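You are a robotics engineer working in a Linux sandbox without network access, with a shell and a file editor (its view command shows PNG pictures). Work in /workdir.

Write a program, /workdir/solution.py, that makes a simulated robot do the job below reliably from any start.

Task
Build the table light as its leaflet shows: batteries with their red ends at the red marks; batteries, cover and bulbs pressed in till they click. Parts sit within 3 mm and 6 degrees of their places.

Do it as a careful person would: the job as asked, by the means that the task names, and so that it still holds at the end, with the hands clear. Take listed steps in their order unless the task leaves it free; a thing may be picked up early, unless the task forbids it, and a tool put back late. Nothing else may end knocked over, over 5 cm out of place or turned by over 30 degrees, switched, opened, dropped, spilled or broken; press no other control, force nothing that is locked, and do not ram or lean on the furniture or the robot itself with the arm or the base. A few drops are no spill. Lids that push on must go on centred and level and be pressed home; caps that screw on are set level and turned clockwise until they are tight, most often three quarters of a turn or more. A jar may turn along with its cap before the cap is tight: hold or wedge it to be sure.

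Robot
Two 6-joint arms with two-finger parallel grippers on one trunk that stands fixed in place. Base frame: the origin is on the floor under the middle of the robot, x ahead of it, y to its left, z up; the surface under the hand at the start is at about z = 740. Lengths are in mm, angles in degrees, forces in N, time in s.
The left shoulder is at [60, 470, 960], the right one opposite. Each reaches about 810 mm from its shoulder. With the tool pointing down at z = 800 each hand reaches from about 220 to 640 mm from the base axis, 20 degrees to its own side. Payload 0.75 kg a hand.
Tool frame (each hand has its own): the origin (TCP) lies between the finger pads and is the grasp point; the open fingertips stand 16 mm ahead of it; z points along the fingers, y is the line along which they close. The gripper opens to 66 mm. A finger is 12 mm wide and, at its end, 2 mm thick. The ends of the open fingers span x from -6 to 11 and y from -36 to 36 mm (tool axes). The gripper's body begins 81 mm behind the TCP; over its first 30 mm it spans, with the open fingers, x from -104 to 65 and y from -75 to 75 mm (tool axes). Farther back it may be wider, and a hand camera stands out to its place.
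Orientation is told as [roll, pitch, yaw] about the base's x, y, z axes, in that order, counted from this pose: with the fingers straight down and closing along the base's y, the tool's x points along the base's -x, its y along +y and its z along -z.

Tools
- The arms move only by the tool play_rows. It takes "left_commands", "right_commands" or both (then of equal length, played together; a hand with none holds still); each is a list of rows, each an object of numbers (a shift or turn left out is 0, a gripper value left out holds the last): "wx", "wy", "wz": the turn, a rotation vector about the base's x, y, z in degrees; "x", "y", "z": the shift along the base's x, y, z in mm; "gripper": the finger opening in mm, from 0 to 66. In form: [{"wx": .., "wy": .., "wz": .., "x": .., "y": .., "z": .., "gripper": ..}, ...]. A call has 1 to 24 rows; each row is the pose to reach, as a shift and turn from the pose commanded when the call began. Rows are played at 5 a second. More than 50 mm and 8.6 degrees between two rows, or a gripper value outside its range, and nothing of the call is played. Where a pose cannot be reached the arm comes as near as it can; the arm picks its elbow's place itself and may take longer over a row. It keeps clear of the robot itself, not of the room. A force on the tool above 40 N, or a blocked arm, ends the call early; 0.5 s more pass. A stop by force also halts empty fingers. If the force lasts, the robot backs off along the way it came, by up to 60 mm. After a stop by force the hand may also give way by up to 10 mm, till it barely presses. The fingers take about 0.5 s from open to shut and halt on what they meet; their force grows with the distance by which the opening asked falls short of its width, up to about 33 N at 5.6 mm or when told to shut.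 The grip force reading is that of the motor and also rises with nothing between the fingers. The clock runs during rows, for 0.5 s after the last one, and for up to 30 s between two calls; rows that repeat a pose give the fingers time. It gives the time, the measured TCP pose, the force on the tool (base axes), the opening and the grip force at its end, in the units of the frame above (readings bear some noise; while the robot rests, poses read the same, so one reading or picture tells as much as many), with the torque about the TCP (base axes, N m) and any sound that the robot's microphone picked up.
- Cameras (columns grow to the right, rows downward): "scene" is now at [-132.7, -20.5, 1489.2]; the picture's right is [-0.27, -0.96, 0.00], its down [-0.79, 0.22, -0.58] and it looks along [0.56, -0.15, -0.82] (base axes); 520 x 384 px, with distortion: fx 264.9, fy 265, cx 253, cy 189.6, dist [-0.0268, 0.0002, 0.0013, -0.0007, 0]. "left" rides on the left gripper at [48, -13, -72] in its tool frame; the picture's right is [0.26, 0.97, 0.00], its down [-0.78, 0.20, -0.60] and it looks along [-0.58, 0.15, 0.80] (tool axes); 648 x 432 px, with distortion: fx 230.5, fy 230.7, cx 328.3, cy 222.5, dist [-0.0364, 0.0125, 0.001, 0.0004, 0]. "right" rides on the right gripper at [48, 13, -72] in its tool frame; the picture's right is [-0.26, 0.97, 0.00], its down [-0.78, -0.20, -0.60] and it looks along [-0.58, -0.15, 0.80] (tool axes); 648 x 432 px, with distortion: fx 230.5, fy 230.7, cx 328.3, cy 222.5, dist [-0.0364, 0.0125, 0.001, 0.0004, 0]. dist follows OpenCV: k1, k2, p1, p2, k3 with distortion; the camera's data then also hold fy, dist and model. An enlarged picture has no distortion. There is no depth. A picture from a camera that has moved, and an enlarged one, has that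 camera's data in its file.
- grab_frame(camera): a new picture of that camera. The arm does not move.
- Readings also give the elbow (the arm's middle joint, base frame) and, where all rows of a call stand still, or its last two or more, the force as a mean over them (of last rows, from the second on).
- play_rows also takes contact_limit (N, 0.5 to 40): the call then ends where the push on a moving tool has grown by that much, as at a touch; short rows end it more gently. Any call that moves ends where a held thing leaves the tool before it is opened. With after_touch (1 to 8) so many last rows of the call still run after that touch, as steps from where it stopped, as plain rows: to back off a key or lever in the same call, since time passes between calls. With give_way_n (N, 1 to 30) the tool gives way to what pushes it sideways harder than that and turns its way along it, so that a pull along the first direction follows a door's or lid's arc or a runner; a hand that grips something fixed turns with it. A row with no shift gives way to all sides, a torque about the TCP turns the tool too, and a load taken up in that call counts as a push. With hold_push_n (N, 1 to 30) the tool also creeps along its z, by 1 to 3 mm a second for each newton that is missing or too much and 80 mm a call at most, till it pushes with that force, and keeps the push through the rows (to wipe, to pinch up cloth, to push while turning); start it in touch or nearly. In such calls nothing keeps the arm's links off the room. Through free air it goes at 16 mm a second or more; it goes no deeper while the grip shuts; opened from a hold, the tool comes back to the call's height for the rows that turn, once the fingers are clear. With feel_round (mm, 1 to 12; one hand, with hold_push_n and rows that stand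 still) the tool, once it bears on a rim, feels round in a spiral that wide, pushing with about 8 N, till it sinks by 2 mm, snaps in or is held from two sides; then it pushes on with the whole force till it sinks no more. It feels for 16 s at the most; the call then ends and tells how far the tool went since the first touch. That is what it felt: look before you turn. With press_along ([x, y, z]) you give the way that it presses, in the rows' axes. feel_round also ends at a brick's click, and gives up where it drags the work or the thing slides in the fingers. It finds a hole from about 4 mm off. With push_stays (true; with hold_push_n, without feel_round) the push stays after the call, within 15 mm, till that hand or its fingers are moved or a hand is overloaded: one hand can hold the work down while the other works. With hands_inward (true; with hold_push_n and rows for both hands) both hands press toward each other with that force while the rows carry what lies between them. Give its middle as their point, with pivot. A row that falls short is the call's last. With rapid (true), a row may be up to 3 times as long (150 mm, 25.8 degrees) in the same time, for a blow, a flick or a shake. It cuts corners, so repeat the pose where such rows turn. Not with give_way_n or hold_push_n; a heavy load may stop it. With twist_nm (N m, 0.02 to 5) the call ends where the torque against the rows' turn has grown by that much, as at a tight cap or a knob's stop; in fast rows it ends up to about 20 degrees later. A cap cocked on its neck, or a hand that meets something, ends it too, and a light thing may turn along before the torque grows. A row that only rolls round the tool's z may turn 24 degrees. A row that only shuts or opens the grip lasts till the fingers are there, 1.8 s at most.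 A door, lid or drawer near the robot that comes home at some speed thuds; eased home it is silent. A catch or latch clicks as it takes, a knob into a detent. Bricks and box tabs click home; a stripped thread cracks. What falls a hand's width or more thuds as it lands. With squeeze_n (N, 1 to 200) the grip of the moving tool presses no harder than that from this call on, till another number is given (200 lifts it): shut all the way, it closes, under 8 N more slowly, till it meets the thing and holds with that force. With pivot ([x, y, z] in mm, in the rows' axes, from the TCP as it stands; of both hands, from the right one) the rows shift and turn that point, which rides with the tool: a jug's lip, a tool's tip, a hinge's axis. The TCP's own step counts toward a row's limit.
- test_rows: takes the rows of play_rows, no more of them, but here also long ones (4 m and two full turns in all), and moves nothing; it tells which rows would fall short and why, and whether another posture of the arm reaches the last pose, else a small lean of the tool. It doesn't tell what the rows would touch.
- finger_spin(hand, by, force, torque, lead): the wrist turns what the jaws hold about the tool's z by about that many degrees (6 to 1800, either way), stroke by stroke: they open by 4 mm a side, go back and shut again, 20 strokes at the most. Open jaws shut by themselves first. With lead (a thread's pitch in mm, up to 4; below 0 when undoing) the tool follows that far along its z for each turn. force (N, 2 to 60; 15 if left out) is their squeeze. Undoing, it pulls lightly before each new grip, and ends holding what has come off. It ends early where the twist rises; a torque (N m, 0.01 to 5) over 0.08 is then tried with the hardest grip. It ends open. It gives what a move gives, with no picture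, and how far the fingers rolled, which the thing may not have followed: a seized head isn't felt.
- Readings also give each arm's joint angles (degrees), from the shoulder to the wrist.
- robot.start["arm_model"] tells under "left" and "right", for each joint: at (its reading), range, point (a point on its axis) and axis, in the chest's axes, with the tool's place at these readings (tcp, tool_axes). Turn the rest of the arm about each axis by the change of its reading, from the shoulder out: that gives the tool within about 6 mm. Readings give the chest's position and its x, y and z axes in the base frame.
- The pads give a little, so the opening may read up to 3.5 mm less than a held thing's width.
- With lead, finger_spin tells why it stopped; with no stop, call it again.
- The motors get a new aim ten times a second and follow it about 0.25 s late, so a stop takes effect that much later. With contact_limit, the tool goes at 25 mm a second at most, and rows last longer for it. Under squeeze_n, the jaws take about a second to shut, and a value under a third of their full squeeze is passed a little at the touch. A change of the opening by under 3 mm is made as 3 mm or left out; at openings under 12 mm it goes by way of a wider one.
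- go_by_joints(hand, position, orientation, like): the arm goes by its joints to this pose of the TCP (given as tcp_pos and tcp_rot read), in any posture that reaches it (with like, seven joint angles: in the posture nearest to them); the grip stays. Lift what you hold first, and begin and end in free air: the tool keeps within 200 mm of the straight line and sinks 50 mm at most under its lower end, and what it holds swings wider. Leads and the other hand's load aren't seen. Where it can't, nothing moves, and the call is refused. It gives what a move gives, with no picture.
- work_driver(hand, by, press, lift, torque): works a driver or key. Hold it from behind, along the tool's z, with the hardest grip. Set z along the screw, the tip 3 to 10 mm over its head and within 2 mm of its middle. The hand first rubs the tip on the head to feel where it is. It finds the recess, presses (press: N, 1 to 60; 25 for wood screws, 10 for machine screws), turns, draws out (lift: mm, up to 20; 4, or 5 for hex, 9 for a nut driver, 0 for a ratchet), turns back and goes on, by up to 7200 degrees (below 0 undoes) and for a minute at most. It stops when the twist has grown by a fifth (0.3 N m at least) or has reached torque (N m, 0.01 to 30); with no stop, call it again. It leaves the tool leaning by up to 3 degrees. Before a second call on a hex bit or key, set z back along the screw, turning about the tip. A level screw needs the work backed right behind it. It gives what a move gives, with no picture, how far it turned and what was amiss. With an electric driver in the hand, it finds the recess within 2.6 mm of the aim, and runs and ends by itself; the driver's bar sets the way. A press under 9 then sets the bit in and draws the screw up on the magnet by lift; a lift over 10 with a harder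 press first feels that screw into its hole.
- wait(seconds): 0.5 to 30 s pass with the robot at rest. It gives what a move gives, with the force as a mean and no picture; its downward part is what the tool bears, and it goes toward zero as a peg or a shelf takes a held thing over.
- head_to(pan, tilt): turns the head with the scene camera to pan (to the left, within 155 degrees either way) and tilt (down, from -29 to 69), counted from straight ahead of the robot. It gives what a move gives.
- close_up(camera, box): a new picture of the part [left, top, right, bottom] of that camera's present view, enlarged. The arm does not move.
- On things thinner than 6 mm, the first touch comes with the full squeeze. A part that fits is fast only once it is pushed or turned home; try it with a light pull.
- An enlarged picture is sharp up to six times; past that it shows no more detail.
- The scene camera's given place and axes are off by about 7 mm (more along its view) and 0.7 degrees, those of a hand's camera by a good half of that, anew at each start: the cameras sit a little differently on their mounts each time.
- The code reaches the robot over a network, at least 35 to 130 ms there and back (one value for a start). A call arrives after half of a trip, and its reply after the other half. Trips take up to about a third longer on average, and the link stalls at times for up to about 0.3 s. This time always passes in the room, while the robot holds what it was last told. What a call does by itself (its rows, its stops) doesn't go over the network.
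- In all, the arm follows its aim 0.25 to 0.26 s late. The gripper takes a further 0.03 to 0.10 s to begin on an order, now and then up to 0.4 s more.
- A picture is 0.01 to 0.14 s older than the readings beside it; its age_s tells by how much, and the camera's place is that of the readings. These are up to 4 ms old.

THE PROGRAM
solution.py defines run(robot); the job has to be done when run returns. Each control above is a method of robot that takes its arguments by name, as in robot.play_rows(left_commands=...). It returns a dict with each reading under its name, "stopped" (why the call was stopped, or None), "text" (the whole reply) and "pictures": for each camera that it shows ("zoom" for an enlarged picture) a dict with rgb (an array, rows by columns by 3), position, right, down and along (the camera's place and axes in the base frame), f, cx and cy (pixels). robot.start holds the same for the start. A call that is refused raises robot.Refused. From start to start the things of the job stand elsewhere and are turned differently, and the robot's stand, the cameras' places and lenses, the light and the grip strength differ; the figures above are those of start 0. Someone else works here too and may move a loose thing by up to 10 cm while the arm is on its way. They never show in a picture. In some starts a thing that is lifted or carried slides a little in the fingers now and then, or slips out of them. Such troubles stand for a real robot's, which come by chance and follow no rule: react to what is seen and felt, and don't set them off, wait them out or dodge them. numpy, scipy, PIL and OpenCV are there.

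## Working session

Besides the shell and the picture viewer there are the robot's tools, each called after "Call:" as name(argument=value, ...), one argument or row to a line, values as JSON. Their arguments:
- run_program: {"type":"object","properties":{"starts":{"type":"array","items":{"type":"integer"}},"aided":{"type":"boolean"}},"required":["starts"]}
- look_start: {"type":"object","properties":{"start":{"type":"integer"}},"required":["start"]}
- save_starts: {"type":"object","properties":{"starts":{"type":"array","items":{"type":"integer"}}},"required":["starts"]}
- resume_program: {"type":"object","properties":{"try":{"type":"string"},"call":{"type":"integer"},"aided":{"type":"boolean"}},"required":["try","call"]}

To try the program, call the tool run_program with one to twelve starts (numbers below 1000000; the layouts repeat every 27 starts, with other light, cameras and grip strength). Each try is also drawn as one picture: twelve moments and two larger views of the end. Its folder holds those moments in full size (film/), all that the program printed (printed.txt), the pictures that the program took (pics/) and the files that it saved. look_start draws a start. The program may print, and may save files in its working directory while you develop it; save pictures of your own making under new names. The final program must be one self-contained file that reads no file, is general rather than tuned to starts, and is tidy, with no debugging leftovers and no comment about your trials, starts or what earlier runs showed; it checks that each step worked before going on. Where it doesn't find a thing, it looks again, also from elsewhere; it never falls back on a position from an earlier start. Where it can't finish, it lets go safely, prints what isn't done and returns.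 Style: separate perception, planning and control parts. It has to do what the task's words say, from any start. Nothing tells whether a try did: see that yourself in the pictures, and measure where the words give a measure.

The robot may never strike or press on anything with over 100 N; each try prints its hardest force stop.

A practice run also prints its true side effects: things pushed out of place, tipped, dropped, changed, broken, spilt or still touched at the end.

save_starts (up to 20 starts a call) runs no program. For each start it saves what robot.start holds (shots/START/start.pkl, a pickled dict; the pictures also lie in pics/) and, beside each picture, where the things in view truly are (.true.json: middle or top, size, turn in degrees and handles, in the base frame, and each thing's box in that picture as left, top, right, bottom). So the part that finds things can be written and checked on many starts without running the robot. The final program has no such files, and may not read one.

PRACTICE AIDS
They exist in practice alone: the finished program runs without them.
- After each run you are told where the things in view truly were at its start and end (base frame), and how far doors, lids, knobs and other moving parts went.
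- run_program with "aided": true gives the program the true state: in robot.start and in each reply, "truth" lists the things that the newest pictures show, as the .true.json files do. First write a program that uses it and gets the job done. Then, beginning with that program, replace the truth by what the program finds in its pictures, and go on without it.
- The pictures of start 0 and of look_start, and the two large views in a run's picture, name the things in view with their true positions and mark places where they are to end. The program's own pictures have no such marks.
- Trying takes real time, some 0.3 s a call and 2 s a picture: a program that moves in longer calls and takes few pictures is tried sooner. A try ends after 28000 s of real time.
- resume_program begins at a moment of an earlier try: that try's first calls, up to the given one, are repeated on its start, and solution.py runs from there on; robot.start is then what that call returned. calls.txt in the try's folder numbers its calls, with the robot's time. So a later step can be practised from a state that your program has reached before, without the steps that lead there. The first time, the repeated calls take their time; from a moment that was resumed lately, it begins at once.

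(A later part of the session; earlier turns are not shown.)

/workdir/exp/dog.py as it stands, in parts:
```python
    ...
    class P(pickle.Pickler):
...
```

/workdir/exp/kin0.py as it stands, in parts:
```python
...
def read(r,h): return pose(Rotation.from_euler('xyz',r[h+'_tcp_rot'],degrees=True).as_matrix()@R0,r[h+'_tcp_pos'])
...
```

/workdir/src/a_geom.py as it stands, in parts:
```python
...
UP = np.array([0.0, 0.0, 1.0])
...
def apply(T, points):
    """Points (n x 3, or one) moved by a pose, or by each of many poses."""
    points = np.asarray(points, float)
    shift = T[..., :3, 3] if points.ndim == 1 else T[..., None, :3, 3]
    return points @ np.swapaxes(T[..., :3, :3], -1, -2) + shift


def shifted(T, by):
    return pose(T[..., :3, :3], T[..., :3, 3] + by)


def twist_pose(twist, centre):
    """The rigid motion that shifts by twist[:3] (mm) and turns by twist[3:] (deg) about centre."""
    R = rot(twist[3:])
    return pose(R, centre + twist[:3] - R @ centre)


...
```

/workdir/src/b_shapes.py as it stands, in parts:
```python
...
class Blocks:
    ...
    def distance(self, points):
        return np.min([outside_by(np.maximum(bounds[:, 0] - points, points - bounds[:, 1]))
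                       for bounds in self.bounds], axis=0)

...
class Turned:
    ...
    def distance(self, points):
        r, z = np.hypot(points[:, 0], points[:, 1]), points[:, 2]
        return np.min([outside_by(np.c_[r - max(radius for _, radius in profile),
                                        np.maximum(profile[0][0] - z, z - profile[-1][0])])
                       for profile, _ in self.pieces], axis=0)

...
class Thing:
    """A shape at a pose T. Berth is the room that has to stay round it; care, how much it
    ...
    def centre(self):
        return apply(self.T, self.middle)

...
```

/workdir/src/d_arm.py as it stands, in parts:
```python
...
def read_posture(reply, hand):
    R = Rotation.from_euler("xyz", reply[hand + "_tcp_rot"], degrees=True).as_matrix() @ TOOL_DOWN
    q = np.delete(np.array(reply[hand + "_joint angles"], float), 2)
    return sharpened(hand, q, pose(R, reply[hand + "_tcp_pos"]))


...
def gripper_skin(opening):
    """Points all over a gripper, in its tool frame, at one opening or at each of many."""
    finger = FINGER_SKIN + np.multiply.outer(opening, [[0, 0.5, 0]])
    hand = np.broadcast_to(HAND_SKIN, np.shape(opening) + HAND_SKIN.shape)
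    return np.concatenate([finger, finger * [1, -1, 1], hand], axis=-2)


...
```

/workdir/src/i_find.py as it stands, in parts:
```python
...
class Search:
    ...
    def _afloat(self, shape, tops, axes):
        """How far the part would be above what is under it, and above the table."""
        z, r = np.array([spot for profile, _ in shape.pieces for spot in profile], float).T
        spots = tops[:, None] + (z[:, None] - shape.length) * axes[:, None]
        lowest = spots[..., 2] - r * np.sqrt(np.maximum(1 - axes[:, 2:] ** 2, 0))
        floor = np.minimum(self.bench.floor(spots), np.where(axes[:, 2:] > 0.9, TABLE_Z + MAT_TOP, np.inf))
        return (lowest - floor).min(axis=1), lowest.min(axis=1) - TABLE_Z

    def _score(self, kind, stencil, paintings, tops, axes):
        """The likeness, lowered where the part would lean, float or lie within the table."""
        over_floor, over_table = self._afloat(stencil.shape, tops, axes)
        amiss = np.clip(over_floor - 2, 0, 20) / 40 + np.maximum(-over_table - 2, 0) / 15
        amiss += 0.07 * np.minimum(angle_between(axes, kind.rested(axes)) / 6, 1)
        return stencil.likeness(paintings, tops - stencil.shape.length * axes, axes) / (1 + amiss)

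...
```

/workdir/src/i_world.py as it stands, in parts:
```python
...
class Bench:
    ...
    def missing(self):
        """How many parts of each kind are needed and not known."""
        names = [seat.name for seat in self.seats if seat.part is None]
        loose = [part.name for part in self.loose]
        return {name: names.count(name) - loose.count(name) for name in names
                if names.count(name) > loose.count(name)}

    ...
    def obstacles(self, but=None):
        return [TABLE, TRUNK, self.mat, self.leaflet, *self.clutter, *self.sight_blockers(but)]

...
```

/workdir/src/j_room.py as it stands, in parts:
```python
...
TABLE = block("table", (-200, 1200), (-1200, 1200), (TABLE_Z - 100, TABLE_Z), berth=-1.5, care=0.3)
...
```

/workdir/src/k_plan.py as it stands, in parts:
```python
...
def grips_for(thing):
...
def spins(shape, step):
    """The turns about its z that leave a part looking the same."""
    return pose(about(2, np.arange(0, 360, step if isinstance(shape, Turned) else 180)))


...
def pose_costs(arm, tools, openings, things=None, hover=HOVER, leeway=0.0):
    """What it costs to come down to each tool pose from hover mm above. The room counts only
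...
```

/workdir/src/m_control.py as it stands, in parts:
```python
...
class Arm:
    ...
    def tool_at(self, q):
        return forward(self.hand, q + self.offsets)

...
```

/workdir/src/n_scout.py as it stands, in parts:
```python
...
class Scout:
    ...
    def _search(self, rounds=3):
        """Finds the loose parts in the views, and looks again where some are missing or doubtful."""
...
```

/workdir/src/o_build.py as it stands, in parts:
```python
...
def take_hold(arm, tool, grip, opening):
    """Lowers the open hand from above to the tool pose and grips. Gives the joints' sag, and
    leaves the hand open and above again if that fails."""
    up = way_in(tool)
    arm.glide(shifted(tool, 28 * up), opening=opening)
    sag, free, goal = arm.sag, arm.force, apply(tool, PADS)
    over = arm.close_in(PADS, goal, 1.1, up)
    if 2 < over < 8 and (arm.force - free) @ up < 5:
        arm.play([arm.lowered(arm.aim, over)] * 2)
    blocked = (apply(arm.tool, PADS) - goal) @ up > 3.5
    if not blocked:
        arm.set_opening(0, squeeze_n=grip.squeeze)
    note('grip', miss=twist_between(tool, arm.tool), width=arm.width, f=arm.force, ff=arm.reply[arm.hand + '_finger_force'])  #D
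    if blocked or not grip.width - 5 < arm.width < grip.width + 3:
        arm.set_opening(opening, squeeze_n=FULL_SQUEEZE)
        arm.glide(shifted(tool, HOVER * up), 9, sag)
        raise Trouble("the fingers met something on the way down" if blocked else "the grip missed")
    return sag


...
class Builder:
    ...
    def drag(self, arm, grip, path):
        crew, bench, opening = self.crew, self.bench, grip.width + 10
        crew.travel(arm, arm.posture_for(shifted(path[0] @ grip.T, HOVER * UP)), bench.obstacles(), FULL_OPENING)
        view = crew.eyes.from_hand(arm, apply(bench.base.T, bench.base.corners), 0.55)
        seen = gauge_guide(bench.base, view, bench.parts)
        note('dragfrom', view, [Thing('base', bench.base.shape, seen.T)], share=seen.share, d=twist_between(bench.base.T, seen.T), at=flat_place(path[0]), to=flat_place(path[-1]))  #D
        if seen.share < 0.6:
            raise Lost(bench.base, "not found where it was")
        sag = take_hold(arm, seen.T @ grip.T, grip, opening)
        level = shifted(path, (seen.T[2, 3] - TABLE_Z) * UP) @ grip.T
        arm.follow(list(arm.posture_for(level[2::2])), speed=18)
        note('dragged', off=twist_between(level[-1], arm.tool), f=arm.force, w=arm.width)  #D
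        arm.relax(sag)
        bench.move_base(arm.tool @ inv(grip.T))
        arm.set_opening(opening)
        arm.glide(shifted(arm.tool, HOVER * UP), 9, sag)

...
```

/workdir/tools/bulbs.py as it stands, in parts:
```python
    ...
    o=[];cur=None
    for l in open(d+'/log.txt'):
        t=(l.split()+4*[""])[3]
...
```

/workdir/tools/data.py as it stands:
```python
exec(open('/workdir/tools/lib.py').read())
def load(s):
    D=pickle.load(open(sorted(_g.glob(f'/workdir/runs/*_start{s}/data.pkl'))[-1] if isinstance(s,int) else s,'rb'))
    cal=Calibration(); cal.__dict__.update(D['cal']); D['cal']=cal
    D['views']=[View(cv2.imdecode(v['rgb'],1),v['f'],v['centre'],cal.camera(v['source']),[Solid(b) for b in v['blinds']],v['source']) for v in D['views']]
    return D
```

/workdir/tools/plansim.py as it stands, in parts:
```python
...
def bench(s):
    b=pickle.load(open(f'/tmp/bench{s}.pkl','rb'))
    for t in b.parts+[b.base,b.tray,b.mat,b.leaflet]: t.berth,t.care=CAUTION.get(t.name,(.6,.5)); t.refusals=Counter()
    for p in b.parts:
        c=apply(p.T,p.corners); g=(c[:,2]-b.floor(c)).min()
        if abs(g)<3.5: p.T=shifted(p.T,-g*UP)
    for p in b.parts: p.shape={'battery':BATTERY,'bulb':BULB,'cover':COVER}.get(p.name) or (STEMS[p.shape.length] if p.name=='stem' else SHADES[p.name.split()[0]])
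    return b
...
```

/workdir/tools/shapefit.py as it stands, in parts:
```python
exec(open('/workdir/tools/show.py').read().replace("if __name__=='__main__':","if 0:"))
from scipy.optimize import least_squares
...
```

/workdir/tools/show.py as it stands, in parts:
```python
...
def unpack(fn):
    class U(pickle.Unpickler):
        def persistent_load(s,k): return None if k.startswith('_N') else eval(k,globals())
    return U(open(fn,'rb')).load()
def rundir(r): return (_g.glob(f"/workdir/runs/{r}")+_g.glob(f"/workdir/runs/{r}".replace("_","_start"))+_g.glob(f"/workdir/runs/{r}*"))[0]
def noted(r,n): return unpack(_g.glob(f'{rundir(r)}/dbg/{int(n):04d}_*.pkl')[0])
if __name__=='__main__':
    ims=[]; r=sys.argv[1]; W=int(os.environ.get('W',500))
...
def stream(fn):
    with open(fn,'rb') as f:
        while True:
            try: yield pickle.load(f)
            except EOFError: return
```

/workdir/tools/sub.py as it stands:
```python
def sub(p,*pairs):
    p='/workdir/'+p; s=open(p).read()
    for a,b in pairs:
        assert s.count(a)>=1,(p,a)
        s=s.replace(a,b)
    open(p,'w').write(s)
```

```bash
cd /workdir && cat > /tmp/a.py <<'E'
exec(open('/workdir/tools/show.py').read().replace("__name__=='__main__'","False"))
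import re
for s in (22,24,26,27,29,31,40,41,43,44,45):
    d=rundir(f'030_{s}')
    calls={c[0]:c for c in stream(d+'/dbg/calls.pkl')}
    st=sorted(_g.glob(d+'/dbg/state*'),key=lambda f:int(f.split('_')[-1][:-4]))
    b=unpack(st[0])
    L=open(d+'/log.txt').read().split('\n')
    for i,l in enumerate(L):
        if ' grip miss' not in l: continue
        m=[float(x) for x in re.search(r'miss=\[(.*?)\]',l).group(1).split()]; f=[float(x) for x in re.search(r' f=\[(.*?)\]',l).group(1).split()]
        bad='TROUBLE why=the' in L[i+1]
        if not(bad or f[2]>7): continue
        j=max(k for k in range(i) if ' MOVE ' in L[k] or ' dragfrom' in L[k] or ' topfrom' in L[k])
        if ' MOVE ' not in L[j]: continue
        k=max(k for k in range(i) if ' loose ' in L[k]); D=noted(f'030_{s}',L[k].split()[0]); ins=L[k+1]
        hand=re.search(r'arm=(\w+)',L[j]).group(1); arm=[a for a in b.crew.arms if a.hand==hand][0]
        c=int(l.split()[1][1:]); c-= 0 if bad and 'met' in L[i+1] else 1
        r=calls[c][3]; q=read_posture(r,hand); w=r[hand+'_width']
        th=[TABLE,b.bench.mat,*D['others'],*D['things']]
        T=arm.tool_at(q); P=apply(T,gripper_skin(w))
        g=sorted((t.distance(P).min(),t.name) for t in th)[:3]
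        print(s,l.split()[0],'BAD' if bad else '   ',D['things'][0].name,D['things'][0].centre.round(),re.search(r'over=\S+ grip=\[.*?\]',ins).group(0),f'w{w:.0f}',m[:3],f,' '.join(f'{n}{x:.1f}' for x,n in g))
E
python3 /tmp/a.py
```

```text
24 113 BAD battery [404. 121. 776.] over=0.73 grip=[0.0 120 0.0] w26 [0.1, 2.6, 4.3] [-6.6, -9.8, 7.4] tray4.4 battery5.1 bulb28.4
24 131 BAD battery [405. 122. 777.] over=1.07 grip=[-0.0 -120 -0.0] w20 [0.5, 0.8, 4.0] [2.6, 4.0, 1.0] battery1.5 tray4.6 bulb31.1
24 182     battery [591. 311. 745.] over=-1.19 grip=[0.0 90 0.0] w20 [0.6, 1.2, 2.9] [3.3, 1.7, 7.5] table0.3 stem2.1 battery2.6
24 462 BAD stem [510. 219. 787.] over=-0.32 grip=[0.0 -35 0.0] w51 [0.6, -0.4, 3.6] [-1.8, 1.6, 0.1] stem5.2 tray39.1 stem61.2
24 870 BAD bulb [359.  97. 756.] over=0.52 grip=[-0.0 -135 -0.0] w17 [-0.4, -4.9, 3.0] [-4.5, 4.3, 10.3] tray-2.8 bulb0.6 table3.1
27 688 BAD bulb [382. -24. 749.] over=0.97 grip=[0.0 60 0.0] w20 [0.5, 4.2, 8.7] [-2.0, 1.8, 11.4] bulb0.5 tray1.4 base7.8
27 779 BAD bulb [517.  30. 755.] over=-0.10 grip=[-69.3 -69.3 69.3] w50 [3.5, -0.3, 4.5] [4.9, -4.6, 9.4] bulb3.1 tray3.3 table11.8
29 715     bulb [276. 237. 749.] over=0.65 grip=[0.0 -45 0.0] w18 [0.2, -0.2, 0.9] [-2.6, 0.6, 7.4] tray-0.5 bulb1.2 table1.9
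29 754 BAD bulb [422. 169. 749.] over=0.60 grip=[0.0 -62 0.0] w21 [-0.4, -0.7, 3.7] [-4.7, 1.9, 8.5] tray0.3 bulb2.9 table3.7
31 502 BAD bulb [431. 338. 756.] over=0.54 grip=[0.0 -62 0.0] w27 [0.8, 1.4, 6.0] [-1.6, 1.2, 7.0] tray0.6 bulb5.7 table16.4Traceback (most recent call last):
  File "/tmp/a.py", line 11, in <module>
    m=[float(x) for x in re.search(r'miss=\[(.*?)\]',l).group(1).split()]; f=[float(x) for x in re.search(r' f=\[(.*?)\]',l).group(1).split()]
                         ^^^^^^^^^^^^^^^^^^^^^^^^^^^^^^^^^^^^
AttributeError: 'NoneType' object has no attribute 'group'
```

```bash
cd /workdir && cat tools/det.py tools/lib.py | head -70; cat src/h_paint.py; ls shots | tr '\n' ' '; ls runs/030_start22/pics | head -5
```

```text
exec(open('/workdir/tools/data.py').read())
def leaf(D):
    t,f=find_leaflet(D['views'][1]); D['lshare']=f.share; return t
def mkbench(D):
    c=D['cal']; return Bench(*[Thing(n,sh,c.landmark(n)) for n,sh in(('base',BASE),('tray',TRAY),('mat',MAT))],leaf(D))
def good(D): return [D['views'][0]]+[v for v,l in zip(D['views'][2:],D['log']) if l[3][0][1]>.6]
def truths(D):
    T={}
    for t in D['truth']:
        k=[k for k,u in T.items() if u['name']==t['name'] and np.linalg.norm(np.subtract(u['centre'],t['centre']))<8]
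        if not k: T[len(T)]=t
    return list(T.values())
if __name__=='__main__':
  for s in map(int,sys.argv[1:]):
    D=load(s); b=mkbench(D); t0=time.time(); rej=[]; S=Search(b,good(D))
    0 and print('  ',round(D['lshare'],2),flat_place(b.leaflet.T).round(),''.join(str(x)[0] for y in read_leaflet(D['views'][1],b.leaflet) or ['--'] for x in y),np.round(np.polyfit(*read_leaflet.d,1)[0],2),end=' '); [setattr(c,'credit',1) for c in S.find_cover()]; S.find_clutter(); 0 and print([(*c.centre[:2].round().tolist(),*c.shape.bounds[0,:2,1].round().tolist()) for c in b.clutter])
    for k in KINDS.values():
        if 'shade' in k.name: S.find(k,1); rej+=S.rejected
    for k,n in(('stem',5),('battery',2),('bulb',5)): S.find(KINDS[k],n); rej+=S.rejected
    TT=truths(D); out=[]; off=np.median([min((np.subtract(t['centre'],p.centre) for t in TT),key=np.linalg.norm) for p in b.parts],axis=0)
    for p in b.parts[1:]:
        t=min(TT,key=lambda t:np.linalg.norm(t['centre']-p.centre-off)); e=np.linalg.norm(t['centre']-p.centre-off); tl=angle_between(UP,p.T[:3,2])
        if 'shade' in p.name: tl=min(tl,180-tl)
        bad=e>9 or abs(tl-t['tilt'])>7 or abs(max(t['size'])-p.shape.length)>3 or p.credit<.45
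        if 'batt' in p.name: bad=p.credit<.45
        if bad: out.append(f"{p.name}{p.shape.length:.0f} {p.dbg} e{e:.0f} tilt{tl:.0f}/{t['tilt']} {t['name']} {p.centre.round()}")
    print(s,len(b.parts),f'{time.time()-t0:.0f}s off',off.round(),'min',min(round(p.credit,2) for p in b.parts),out,'REJ',[(p.name,p.dbg) for p in rej if p.credit>.3])
    pickle.dump(b,open(f'/tmp/bench{s}.pkl','wb')); pickle.dump([(p.name,getattr(p.shape,'length',0),p.T) for p in b.parts],open(f'/tmp/parts{s}.pkl','wb'))
import glob as _g,pickle,sys,json,time,os
for _f in sorted(_g.glob('/workdir/src/*.py')): exec(compile(open(_f).read(),_f,'exec'))
note=lambda *a,**k:None
np.set_printoptions(precision=2,suppress=True,linewidth=170)
sys.path.insert(0,'/workdir/tools')
def draw(view,rows_list,scale=1,box=None):
    im=cv2.resize(view.rgb[...,::-1],None,fx=scale,fy=scale,interpolation=cv2.INTER_CUBIC)
    for rows,c in zip(rows_list,[(0,255,0),(255,255,0),(255,0,255),(0,255,255)]*19):
        if len(rows):
            for p in view.project(rows[:,:3]):
                if np.abs(p).max()<1e4: cv2.circle(im,tuple((((p+.5)*scale-.5)*16).astype(int).tolist()),10,c,-1,cv2.LINE_AA,4)
    if box is not None: x0,y0,x1,y1=(np.maximum(np.array(box),0)*scale).astype(int); im=im[y0:y1,x0:x1]
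    return im
def sheet(ims,cols,fn='/workdir/v/a.png'):
    H=max(i.shape[0] for i in ims);W=max(i.shape[1] for i in ims)
    ims=[np.pad(i,((0,H-i.shape[0]),(0,W-i.shape[1]),(0,0))) for i in ims]
    while len(ims)%cols: ims.append(np.zeros_like(ims[0]))
    cv2.imwrite(fn,np.vstack([np.hstack(ims[i:i+cols]) for i in range(0,len(ims),cols)]))
def mkview(p):
    U,_,V=np.linalg.svd(np.c_[p['right'],p['down'],p['along']])
    return View(p['rgb'],p['f'],(p['cx'],p['cy']),pose(U@V,p['position']))
def crop(v,rows,c,mm,px=300):
    z=px/(mm*v.scale(c)); M=np.c_[z*np.eye(2),px/2-z*v.project(c)]; im=cv2.warpAffine(np.clip((v.rgb[...,::-1]/255.)**.7*270,0,255).astype(np.uint8),M,(px,px),flags=cv2.INTER_CUBIC)
    if len(rows):
      for q in v.project(rows[:,:3]): cv2.circle(im,tuple(((M@np.r_[q,1])*16).astype(int).tolist()),14,(0,255,0),-1,cv2.LINE_AA,4)
    return im


# ======================================================================================
# Perception, part 4: telling things by their colours
# ======================================================================================

# Each paint's colour, in a light in which the mats read (1, 1, 1), and its range of brightness.
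PAINTS = {"mat": ((1.0, 1.0, 1.0), 0.58, 1.5), "wood": ((0.88, 0.71, 0.51), 0.3, 1.4),
          "walnut": ((0.76, 0.56, 0.38), 0.1, 1.1), "black": ((1.0, 1.0, 1.0), 0.02, 0.46),
          "yellow": ((0.68, 0.5, 0.12), 0.25, 1.6), "glass": ((1.0, 0.94, 0.8), 0.75, 1.6),
          "collar": ((0.26, 0.35, 0.27), 0.1, 0.5), "red": ((0.8, 0.19, 0.14), 0.25, 1.4),
          "green": ((0.23, 0.58, 0.26), 0.25, 1.2), "purple": ((0.56, 0.26, 0.69), 0.25, 1.2),
          "blue": ((0.22, 0.36, 0.76), 0.2, 1.3)}
PAINT = {name: i for i, name in enumerate(PAINTS)}
LEVELS = 64
UNSEEN = LEVELS ** 3


def paint_table():
    """For each colour code, how likely it is each paint. The last code, UNSEEN, is none of them."""
    level = 1.6 * ((np.arange(LEVELS, dtype=np.float32) + 0.5) / LEVELS) ** 2
    rgb = np.stack(np.meshgrid(level, level, level, indexing="ij"), axis=-1).reshape(-1, 3)
    hue, bright = rgb / rgb.sum(axis=1, keepdims=True), np.log(rgb.max(axis=1))
    likely = []
    for colour, dim, light in PAINTS.values():
        own = np.array(colour, np.float32) / sum(colour)
        width = 0.012 + 0.17 * np.linalg.norm(own - 1 / 3) + 0.005 / (rgb.max(axis=1) + 0.05)
        off = ((hue - own) ** 2).sum(axis=1) / width ** 2
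        off += (np.maximum(np.maximum(np.log(dim) - bright, bright - np.log(light)), 0) / 0.1) ** 2
        likely.append((1 + off / 6) ** -8)
    likely = np.array(likely, np.float32).T
    return np.vstack([likely / (likely.sum(axis=1, keepdims=True) + 1e-5), np.zeros(len(PAINTS), np.float32)])


PAINT_TABLE = paint_table()


class Painting:
    """A view as colour codes, white-balanced on points whose colours are known, with the depth
    at which the scenery ends its sight."""

    def __init__(self, view, points, colours, scenery):
        self.view, seen = view, view.shows(points)
        picture = view.blurred()
        if seen.sum() > 20:
            white = np.median(sample(picture, view.project(points[seen])[None])[0] / colours[seen], axis=0)
        else:
            white = picture.mean(axis=(0, 1)) / PAINTS["wood"][0]
        level = np.minimum(np.sqrt(picture / (1.6 * np.maximum(white, 1))) * LEVELS, LEVELS - 1)
        self.codes = level.astype(np.int32) @ np.array([LEVELS ** 2, LEVELS, 1], np.int32)
        self.codes[view.rgb.max(axis=2) == 0] = UNSEEN
        self.codes[[0, -1]] = self.codes[:, [0, -1]] = UNSEEN
        for blind in view.blinds:
            self._blank(apply(view.T, blind.corners))
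        pixels = np.stack(np.meshgrid(*(np.arange(2, size + 4, 4) for size in view.size)), axis=-1)
        far = view.eye + 2000 * view.ray(pixels.reshape(-1, 2))
        met = [solid.met_at(apply(inv(thing.T), far), apply(inv(thing.T), view.eye), 0.0)
               for thing in scenery for solid in thing.shape.solids[:3]]
        self.depth = 2000 * np.min(met, axis=0).reshape(pixels.shape[:2])

    def _blank(self, corners):
        outline = cv2.convexHull(np.clip(self.view.project(corners), -2e4, 2e4).astype(np.int32))
        cv2.fillConvexPoly(self.codes, outline, UNSEEN)

    def blank(self, thing, solids=None, swell=1.5):
        """Takes what a known thing covers out of the picture."""
        if self.view.depth(apply(thing.T, thing.corners)).min() > 10:
            for solid in solids or thing.shape.solids:
                outward = np.sign(solid.corners - solid.corners.mean(axis=0))
                self._blank(apply(thing.T, solid.corners + swell * outward))

    def share(self, *paints):
        return PAINT_TABLE[:, [PAINT[paint] for paint in paints]].sum(axis=1)[self.codes]

    def codes_at(self, points):
        u, v = np.moveaxis(np.clip(self.view.project(points) + 0.5, 0, self.view.size - 1).astype(int), -1, 0)
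        return np.where(self.view.depth(points) < self.depth[v // 4, u // 4] + 14, self.codes[v, u], UNSEEN)


def far_apart(points, count):
    """So many of the points, spread evenly among them."""
    away, chosen = -np.linalg.norm(points - points.mean(axis=0), axis=1), []
    for i in range(count):
        chosen.append(points[away.argmax()])
        from_it = np.linalg.norm(points - chosen[-1], axis=1)
        away = np.minimum(away, from_it) if i else from_it
    return np.array(chosen)


class Stencil:
    """The paints that a turned shape shows, for each ten degrees between its axis and the line of
    sight: spots (along the axis as seen, across it, toward the eye) on each piece and round it."""

    def __init__(self, shape, paints, hollow=0.0):
        self.shape = shape
        own = sorted({PAINT[paint] for paint in paints if paint})
        self.table = np.c_[PAINT_TABLE[:, own], 1 - PAINT_TABLE[:, own].sum(axis=1)]
        self.column = np.repeat(np.arange(len(own) + 1), 18)
        pieces = np.array([own.index(PAINT[paint]) if paint else len(own) + 1 for paint in paints] + [-1])
        sides = [self._side(angle, pieces, len(own), hollow) for angle in np.radians(np.arange(5, 180, 10))]
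        self.spots, self.weights = (np.array(part, np.float32) for part in zip(*sides))

    def _side(self, angle, pieces, count, hollow):
        sin, cos, origin = np.sin(angle), np.cos(angle), np.array([30, 30])
        drawn = np.full((60, 140), -1, np.int32)
        for i, solid in list(enumerate(self.shape.solids))[::1 if cos > 0 else -1]:
            flat = solid.corners @ np.array([[-cos, 0, sin], [0, 1, 0]]).T + origin
            cv2.fillConvexPoly(drawn, cv2.convexHull(np.round(flat).astype(np.int32)), i)
        away = cv2.distanceTransform((drawn < 0).astype(np.uint8), cv2.DIST_L2, 3)
        v, u = np.mgrid[:60, :140] - origin[:, None, None]
        through = np.all([np.hypot((u - z * sin) / cos, v) < hollow for z in (0, self.shape.length)], axis=0)
        inner = [cv2.distanceTransform(((pieces[drawn] == i) & ~through).astype(np.uint8), cv2.DIST_L2, 3)
                 for i in range(count)]
        masks = [depth > np.clip(depth.max() - 1, 1, 2.2) for depth in inner]
        spots, weights = [], []
        for mask in masks + [(away > 3) & (away < 6)]:
            every = np.c_[u[mask], v[mask]] if mask.any() else np.zeros((1, 2))
            chosen = far_apart(every, 18)
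            depth = np.clip(chosen[:, 0] / sin, 0, self.shape.length) * cos if sin > 0.5 else \
                np.full(18, self.shape.length * max(cos, 0))
            spots.append(np.c_[chosen, depth])
            weights.append(np.full(18, min(np.sqrt(mask.sum()), 12.0)))
        return np.vstack(spots), np.concatenate(weights) / np.sum(weights)

    def likeness(self, paintings, origins, axes):
        """How well the shape at each origin and axis agrees with the paintings, from 0 to 1."""
        hits = np.full((len(axes), self.column.max() + 1), 0.03, np.float32)
        seen = np.full_like(hits, 0.07)
        for painting in paintings:
            eye = painting.view.eye
            sight = unit(eye - origins - axes * self.shape.length / 2)
            cos = (sight * axes).sum(axis=1, keepdims=True)
            along = unit(axes - cos * sight)
            side = (np.degrees(np.arccos(np.clip(cos[:, 0], -0.999, 0.999))) / 10).astype(int)
            points = origins[:, None] + self.spots[side] @ np.stack([along, np.cross(sight, along), sight], axis=1)
            codes = painting.codes_at(points)
            weight = self.weights[side] * (codes != UNSEEN)
            hits += (weight * self.table[codes, self.column]).reshape(len(axes), -1, 18).sum(axis=2)
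            seen += weight.reshape(len(axes), -1, 18).sum(axis=2)
        share, weight = hits / seen, np.sqrt(seen[:, :-1])
        return share[:, -1] * np.exp((weight * np.log(share[:, :-1])).sum(axis=1) / weight.sum(axis=1))
0 1 10 11 12 13 14 15 16 17 18 19 2 20 21 22 23 24 25 26 27 28 29 3 4 5 6 7 8 9 000_left.json
000_left.png
000_right.json
000_right.png
000_scene.json
```

```bash
cd /workdir && cp -r src /tmp/src_030 && cat > tools/det2.py <<'E'
"""det2.py BATCH STARTS: redo the survey's search on a run's first checkpoint and compare with the truth"""
exec(open('/workdir/tools/show.py').read().replace("__name__=='__main__'","False"))
def truth(s):
    T=[]
    for f in _g.glob(f'/workdir/shots/{s%27}/pics/*.true.json'):
        J=json.load(open(f)); J=J if isinstance(J,list) else J.get('things',J)
        for t in J:
            t=dict(t,centre=np.array(t.get('centre') or t.get('middle')))
            if not any(u['name']==t['name'] and np.linalg.norm(u['centre']-t['centre'])<8 for u in T): T.append(t)
    return T
def first(r):
    st=sorted(_g.glob(rundir(r)+'/dbg/state*'),key=lambda f:int(f.split('_')[-1][:-4])); return unpack(st[0])
if __name__=='__main__':
  for r in sys.argv[1:]:
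    s=int(r.split('_')[1]); b=first(r); B=b.bench; old=list(B.parts); B.parts=[]; t0=time.time()
    b.scout._search(rounds=0); TT=truth(s); out=[]
    off=np.median([min((t['centre']-p.centre for t in TT),key=np.linalg.norm) for p in B.parts],axis=0)
    for p in B.parts:
        t=min(TT,key=lambda t:np.linalg.norm(t['centre']-p.centre-off)); e=np.linalg.norm(t['centre']-p.centre-off)
        o=min(np.linalg.norm(q.centre-p.centre) for q in old)
        if e>8 and ('batt' not in p.name) or p.credit<.5 or o>4: out.append(f"{p.name[:6]}{getattr(p.shape,'length',0):.0f}{p.centre.round()} cr{p.credit:.2f} e{e:.0f} old{o:.0f}")
    print(r,len(B.parts),B.missing(),f'{time.time()-t0:.0f}s off',off.round(),out,flush=True)
E
head -c 600 shots/22/pics/000_scene.true.json; echo; (python3 tools/det2.py 030_22 030_23 030_24 030_26 030_27 030_29 & python3 tools/det2.py 030_31 030_40 030_41 030_43 030_44 030_45; wait) | cut -c1-400
```

```text
{"time_s": 0.0, "things": [{"name": "table light base", "centre": [492.0, -82.0, 761.0], "size": [250.0, 110.0, 42.0], "yaw": 87.0, "tilt": 0, "foot_top_z": [740.0, 782.0], "box": [245, 200, 316, 232]}, {"name": "short stem", "centre": [542.0, 237.0, 778.0], "size": [39.0, 39.0, 60.0], "yaw": -31.0, "tilt": 0, "foot_top_z": [748.0, 807.0], "box": [191, 193, 201, 205]}, {"name": "red shade", "centre": [529.0, -300.0, 768.0], "size": [38.0, 37.0, 40.0], "yaw": -36.0, "tilt": 0, "foot_top_z": [748.0, 788.0], "box": [331, 202, 344, 214]}, {"name": "medium stem", "centre": [512.0, 67.0, 774.0], "si
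030_31 18 {} 22s off [-8. -3. -0.] ['cover0[ 347. -214.  759.] cr1.00 e71 old0']
030_22 18 {} 37s off [-2. -2. -0.] ['cover0[ 674. -233.  758.] cr1.00 e76 old0', 'bulb39[632. 348. 747.] cr0.67 e65 old0', 'bulb39[486. 301. 752.] cr0.62 e67 old1', 'bulb39[519. 307. 746.] cr0.49 e79 old15']
030_23 18 {} 15s off [-4. -3. -0.] ['cover0[ 533. -263.  759.] cr1.00 e129 old0']
030_40 18 {} 31s off [-4.  2. -0.] ['cover0[ 582. -113.  755.] cr1.00 e130 old0', 'stem80[397. 164. 757.] cr0.45 e1 old0', 'batter49[489. 454. 751.] cr0.64 e31 old4']
030_24 18 {} 15s off [-5.  0. -0.] ['cover0[ 626. -430.  760.] cr1.00 e141 old0']
030_41 18 {} 18s off [-2. -2. -0.] ['cover0[ 442. -216.  757.] cr1.00 e115 old0', 'bulb39[206. 204. 748.] cr0.50 e1 old0']
030_26 18 {} 8s off [-6.  1. -0.] ['cover0[ 579. -269.  759.] cr1.00 e86 old0', 'bulb39[515. 393. 755.] cr0.73 e77 old0']
030_43 18 {} 16s off [-0. -5. -0.] ['cover0[ 478. -372.  760.] cr1.00 e89 old0']
030_27 18 {} 17s off [ 2. -2. -0.] ['cover0[ 479. -460.  759.] cr1.00 e93 old0']
030_29 18 {} 19s off [-6.  4. -0.] ['cover0[ 476. -199.  759.] cr1.00 e98 old0', 'green 40[ 536. -331.  768.] cr0.72 e9 old0', 'purple40[ 405. -373.  768.] cr0.84 e9 old0', 'yellow40[ 260. -339.  765.] cr0.74 e9 old0']
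030_44 18 {} 24s off [ 1. -3. -0.] ['cover0[ 442. -411.  759.] cr1.00 e116 old0']
030_45 18 {} 18s off [-3.  1. -0.] ['cover0[ 582. -368.  759.] cr1.00 e114 old0', 'yellow40[ 418. -216.  768.] cr0.42 e1 old0', 'bulb39[577. 226. 755.] cr0.69 e68 old0', 'bulb39[498. 350. 756.] cr0.45 e1 old98']
```

```bash
cd /workdir && cat > /tmp/e.py <<'E'
exec(open('tools/sub.py').read())
sub('src/i_find.py',
('''        """The likeness, lowered where the part would lean, float or lie within the table."""
        over_floor, over_table = self._afloat(stencil.shape, tops, axes)
        amiss = np.clip(over_floor - 2, 0, 20) / 40 + np.maximum(-over_table - 2, 0) / 15
''','''        """The likeness, lowered where the part would lean, float or lie within the table or a rack."""
        over_floor, over_table = self._afloat(stencil.shape, tops, axes)
        amiss = np.clip(over_floor - 2, 0, 20) / 40 + np.maximum(-over_table - 2, 0) / 15
        amiss += np.clip(-over_floor - 8, 0, 12) / 15
'''))
E
python3 /tmp/e.py; (python3 tools/det2.py 030_22 030_23 030_24 030_26 030_27 030_29 & python3 tools/det2.py 030_31 030_40 030_41 030_43 030_44 030_45; wait) | sed -E "s/'cover0[^']*',? ?//" | cut -c1-400
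```

```text
030_31 18 {} 24s off [-8. -3. -0.] []
030_22 18 {} 36s off [-2. -2. -0.] ['bulb39[632. 348. 747.] cr0.66 e65 old0', 'bulb39[396.  76. 747.] cr0.39 e1 old89', 'bulb39[423. 385. 747.] cr0.37 e0 old105']
030_23 18 {} 13s off [-4. -3. -0.] []
030_40 18 {} 30s off [-4.  2. -0.] ['stem80[397. 164. 757.] cr0.45 e1 old0', 'batter49[489. 454. 751.] cr0.66 e31 old4']
030_24 18 {} 14s off [-5.  0. -0.] []
030_41 18 {} 17s off [-3. -2. -0.] []
030_26 18 {} 8s off [-6.  1. -0.] ['bulb39[515. 393. 755.] cr0.73 e77 old0']
030_27 18 {} 16s off [ 2. -2. -0.] []
030_43 18 {} 19s off [-0. -5. -0.] []
030_29 18 {} 19s off [-6.  4. -0.] ['yellow40[ 261. -339.  765.] cr0.73 e9 old0', 'green 40[ 536. -331.  768.] cr0.71 e9 old0', 'purple40[ 405. -373.  768.] cr0.84 e9 old0']
030_44 18 {} 23s off [ 1. -3. -0.] []
030_45 18 {} 17s off [-3.  1. -0.] ['yellow40[ 418. -216.  768.] cr0.42 e1 old0', 'bulb39[577. 226. 755.] cr0.69 e68 old0', 'bulb39[498. 350. 756.] cr0.45 e1 old98']
```

```bash
cd /workdir && cat > /tmp/a.py <<'E'
exec(open('/workdir/tools/show.py').read().replace("__name__=='__main__'","False"))
d=rundir('030_22')
b=unpack(d+'/dbg/state_171.pkl')
B=b.bench; P=b.planner
p=B.parts[0]; a=P.arms[1]; th=[*B.obstacles(but=p),Thing('itself',p.shape,p.T,berth=-.5,care=0.)]
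G=np.array([g.T for g in grips_for(p)])
for dx in (0,40):
  print('dx',dx)
  T=shifted(p.T,np.array([dx,0,0])); th[-1].T=T
  for lean in (0,6,12,18):
    o=[]
    for turn in (0,8,16,24,32,40):
        best=np.inf
        for sl in (-1,1):
          for st in (-1,1):
            S=twist_pose(np.r_[0,0,lean/6,sl*lean,0,st*turn],13*UP)
            tools=T@spins(p.shape,10)@S@G[:,None]
            for op in (41,53,62):
                c=pose_costs(a,tools,op,th)
                if c.min()<best: best=c.min(); w=(op,np.unravel_index(c.argmin(),c.shape)[0]*9-45)
        o.append(f'{best:.1f}'+(f'({w[0]},{w[1]})' if np.isfinite(best) else ''))
    print(lean,o)
E
python3 /tmp/a.py
```

```text
dx 0
0 ['inf', 'inf', 'inf', 'inf', 'inf', 'inf']
6 ['inf', 'inf', 'inf', 'inf', '0.7(53,36)', '0.6(62,27)']
12 ['inf', 'inf', 'inf', '0.7(41,27)', '0.6(53,27)', '0.5(62,27)']
18 ['0.9(41,0)', '0.8(41,-9)', '0.7(41,18)', '0.7(53,18)', '0.7(53,18)', '0.7(62,18)']
dx 40
0 ['inf', 'inf', 'inf', 'inf', 'inf', 'inf']
6 ['inf', 'inf', 'inf', 'inf', 'inf', 'inf']
12 ['inf', 'inf', 'inf', 'inf', 'inf', 'inf']
18 ['inf', 'inf', 'inf', 'inf', 'inf', '0.9(62,27)']
```

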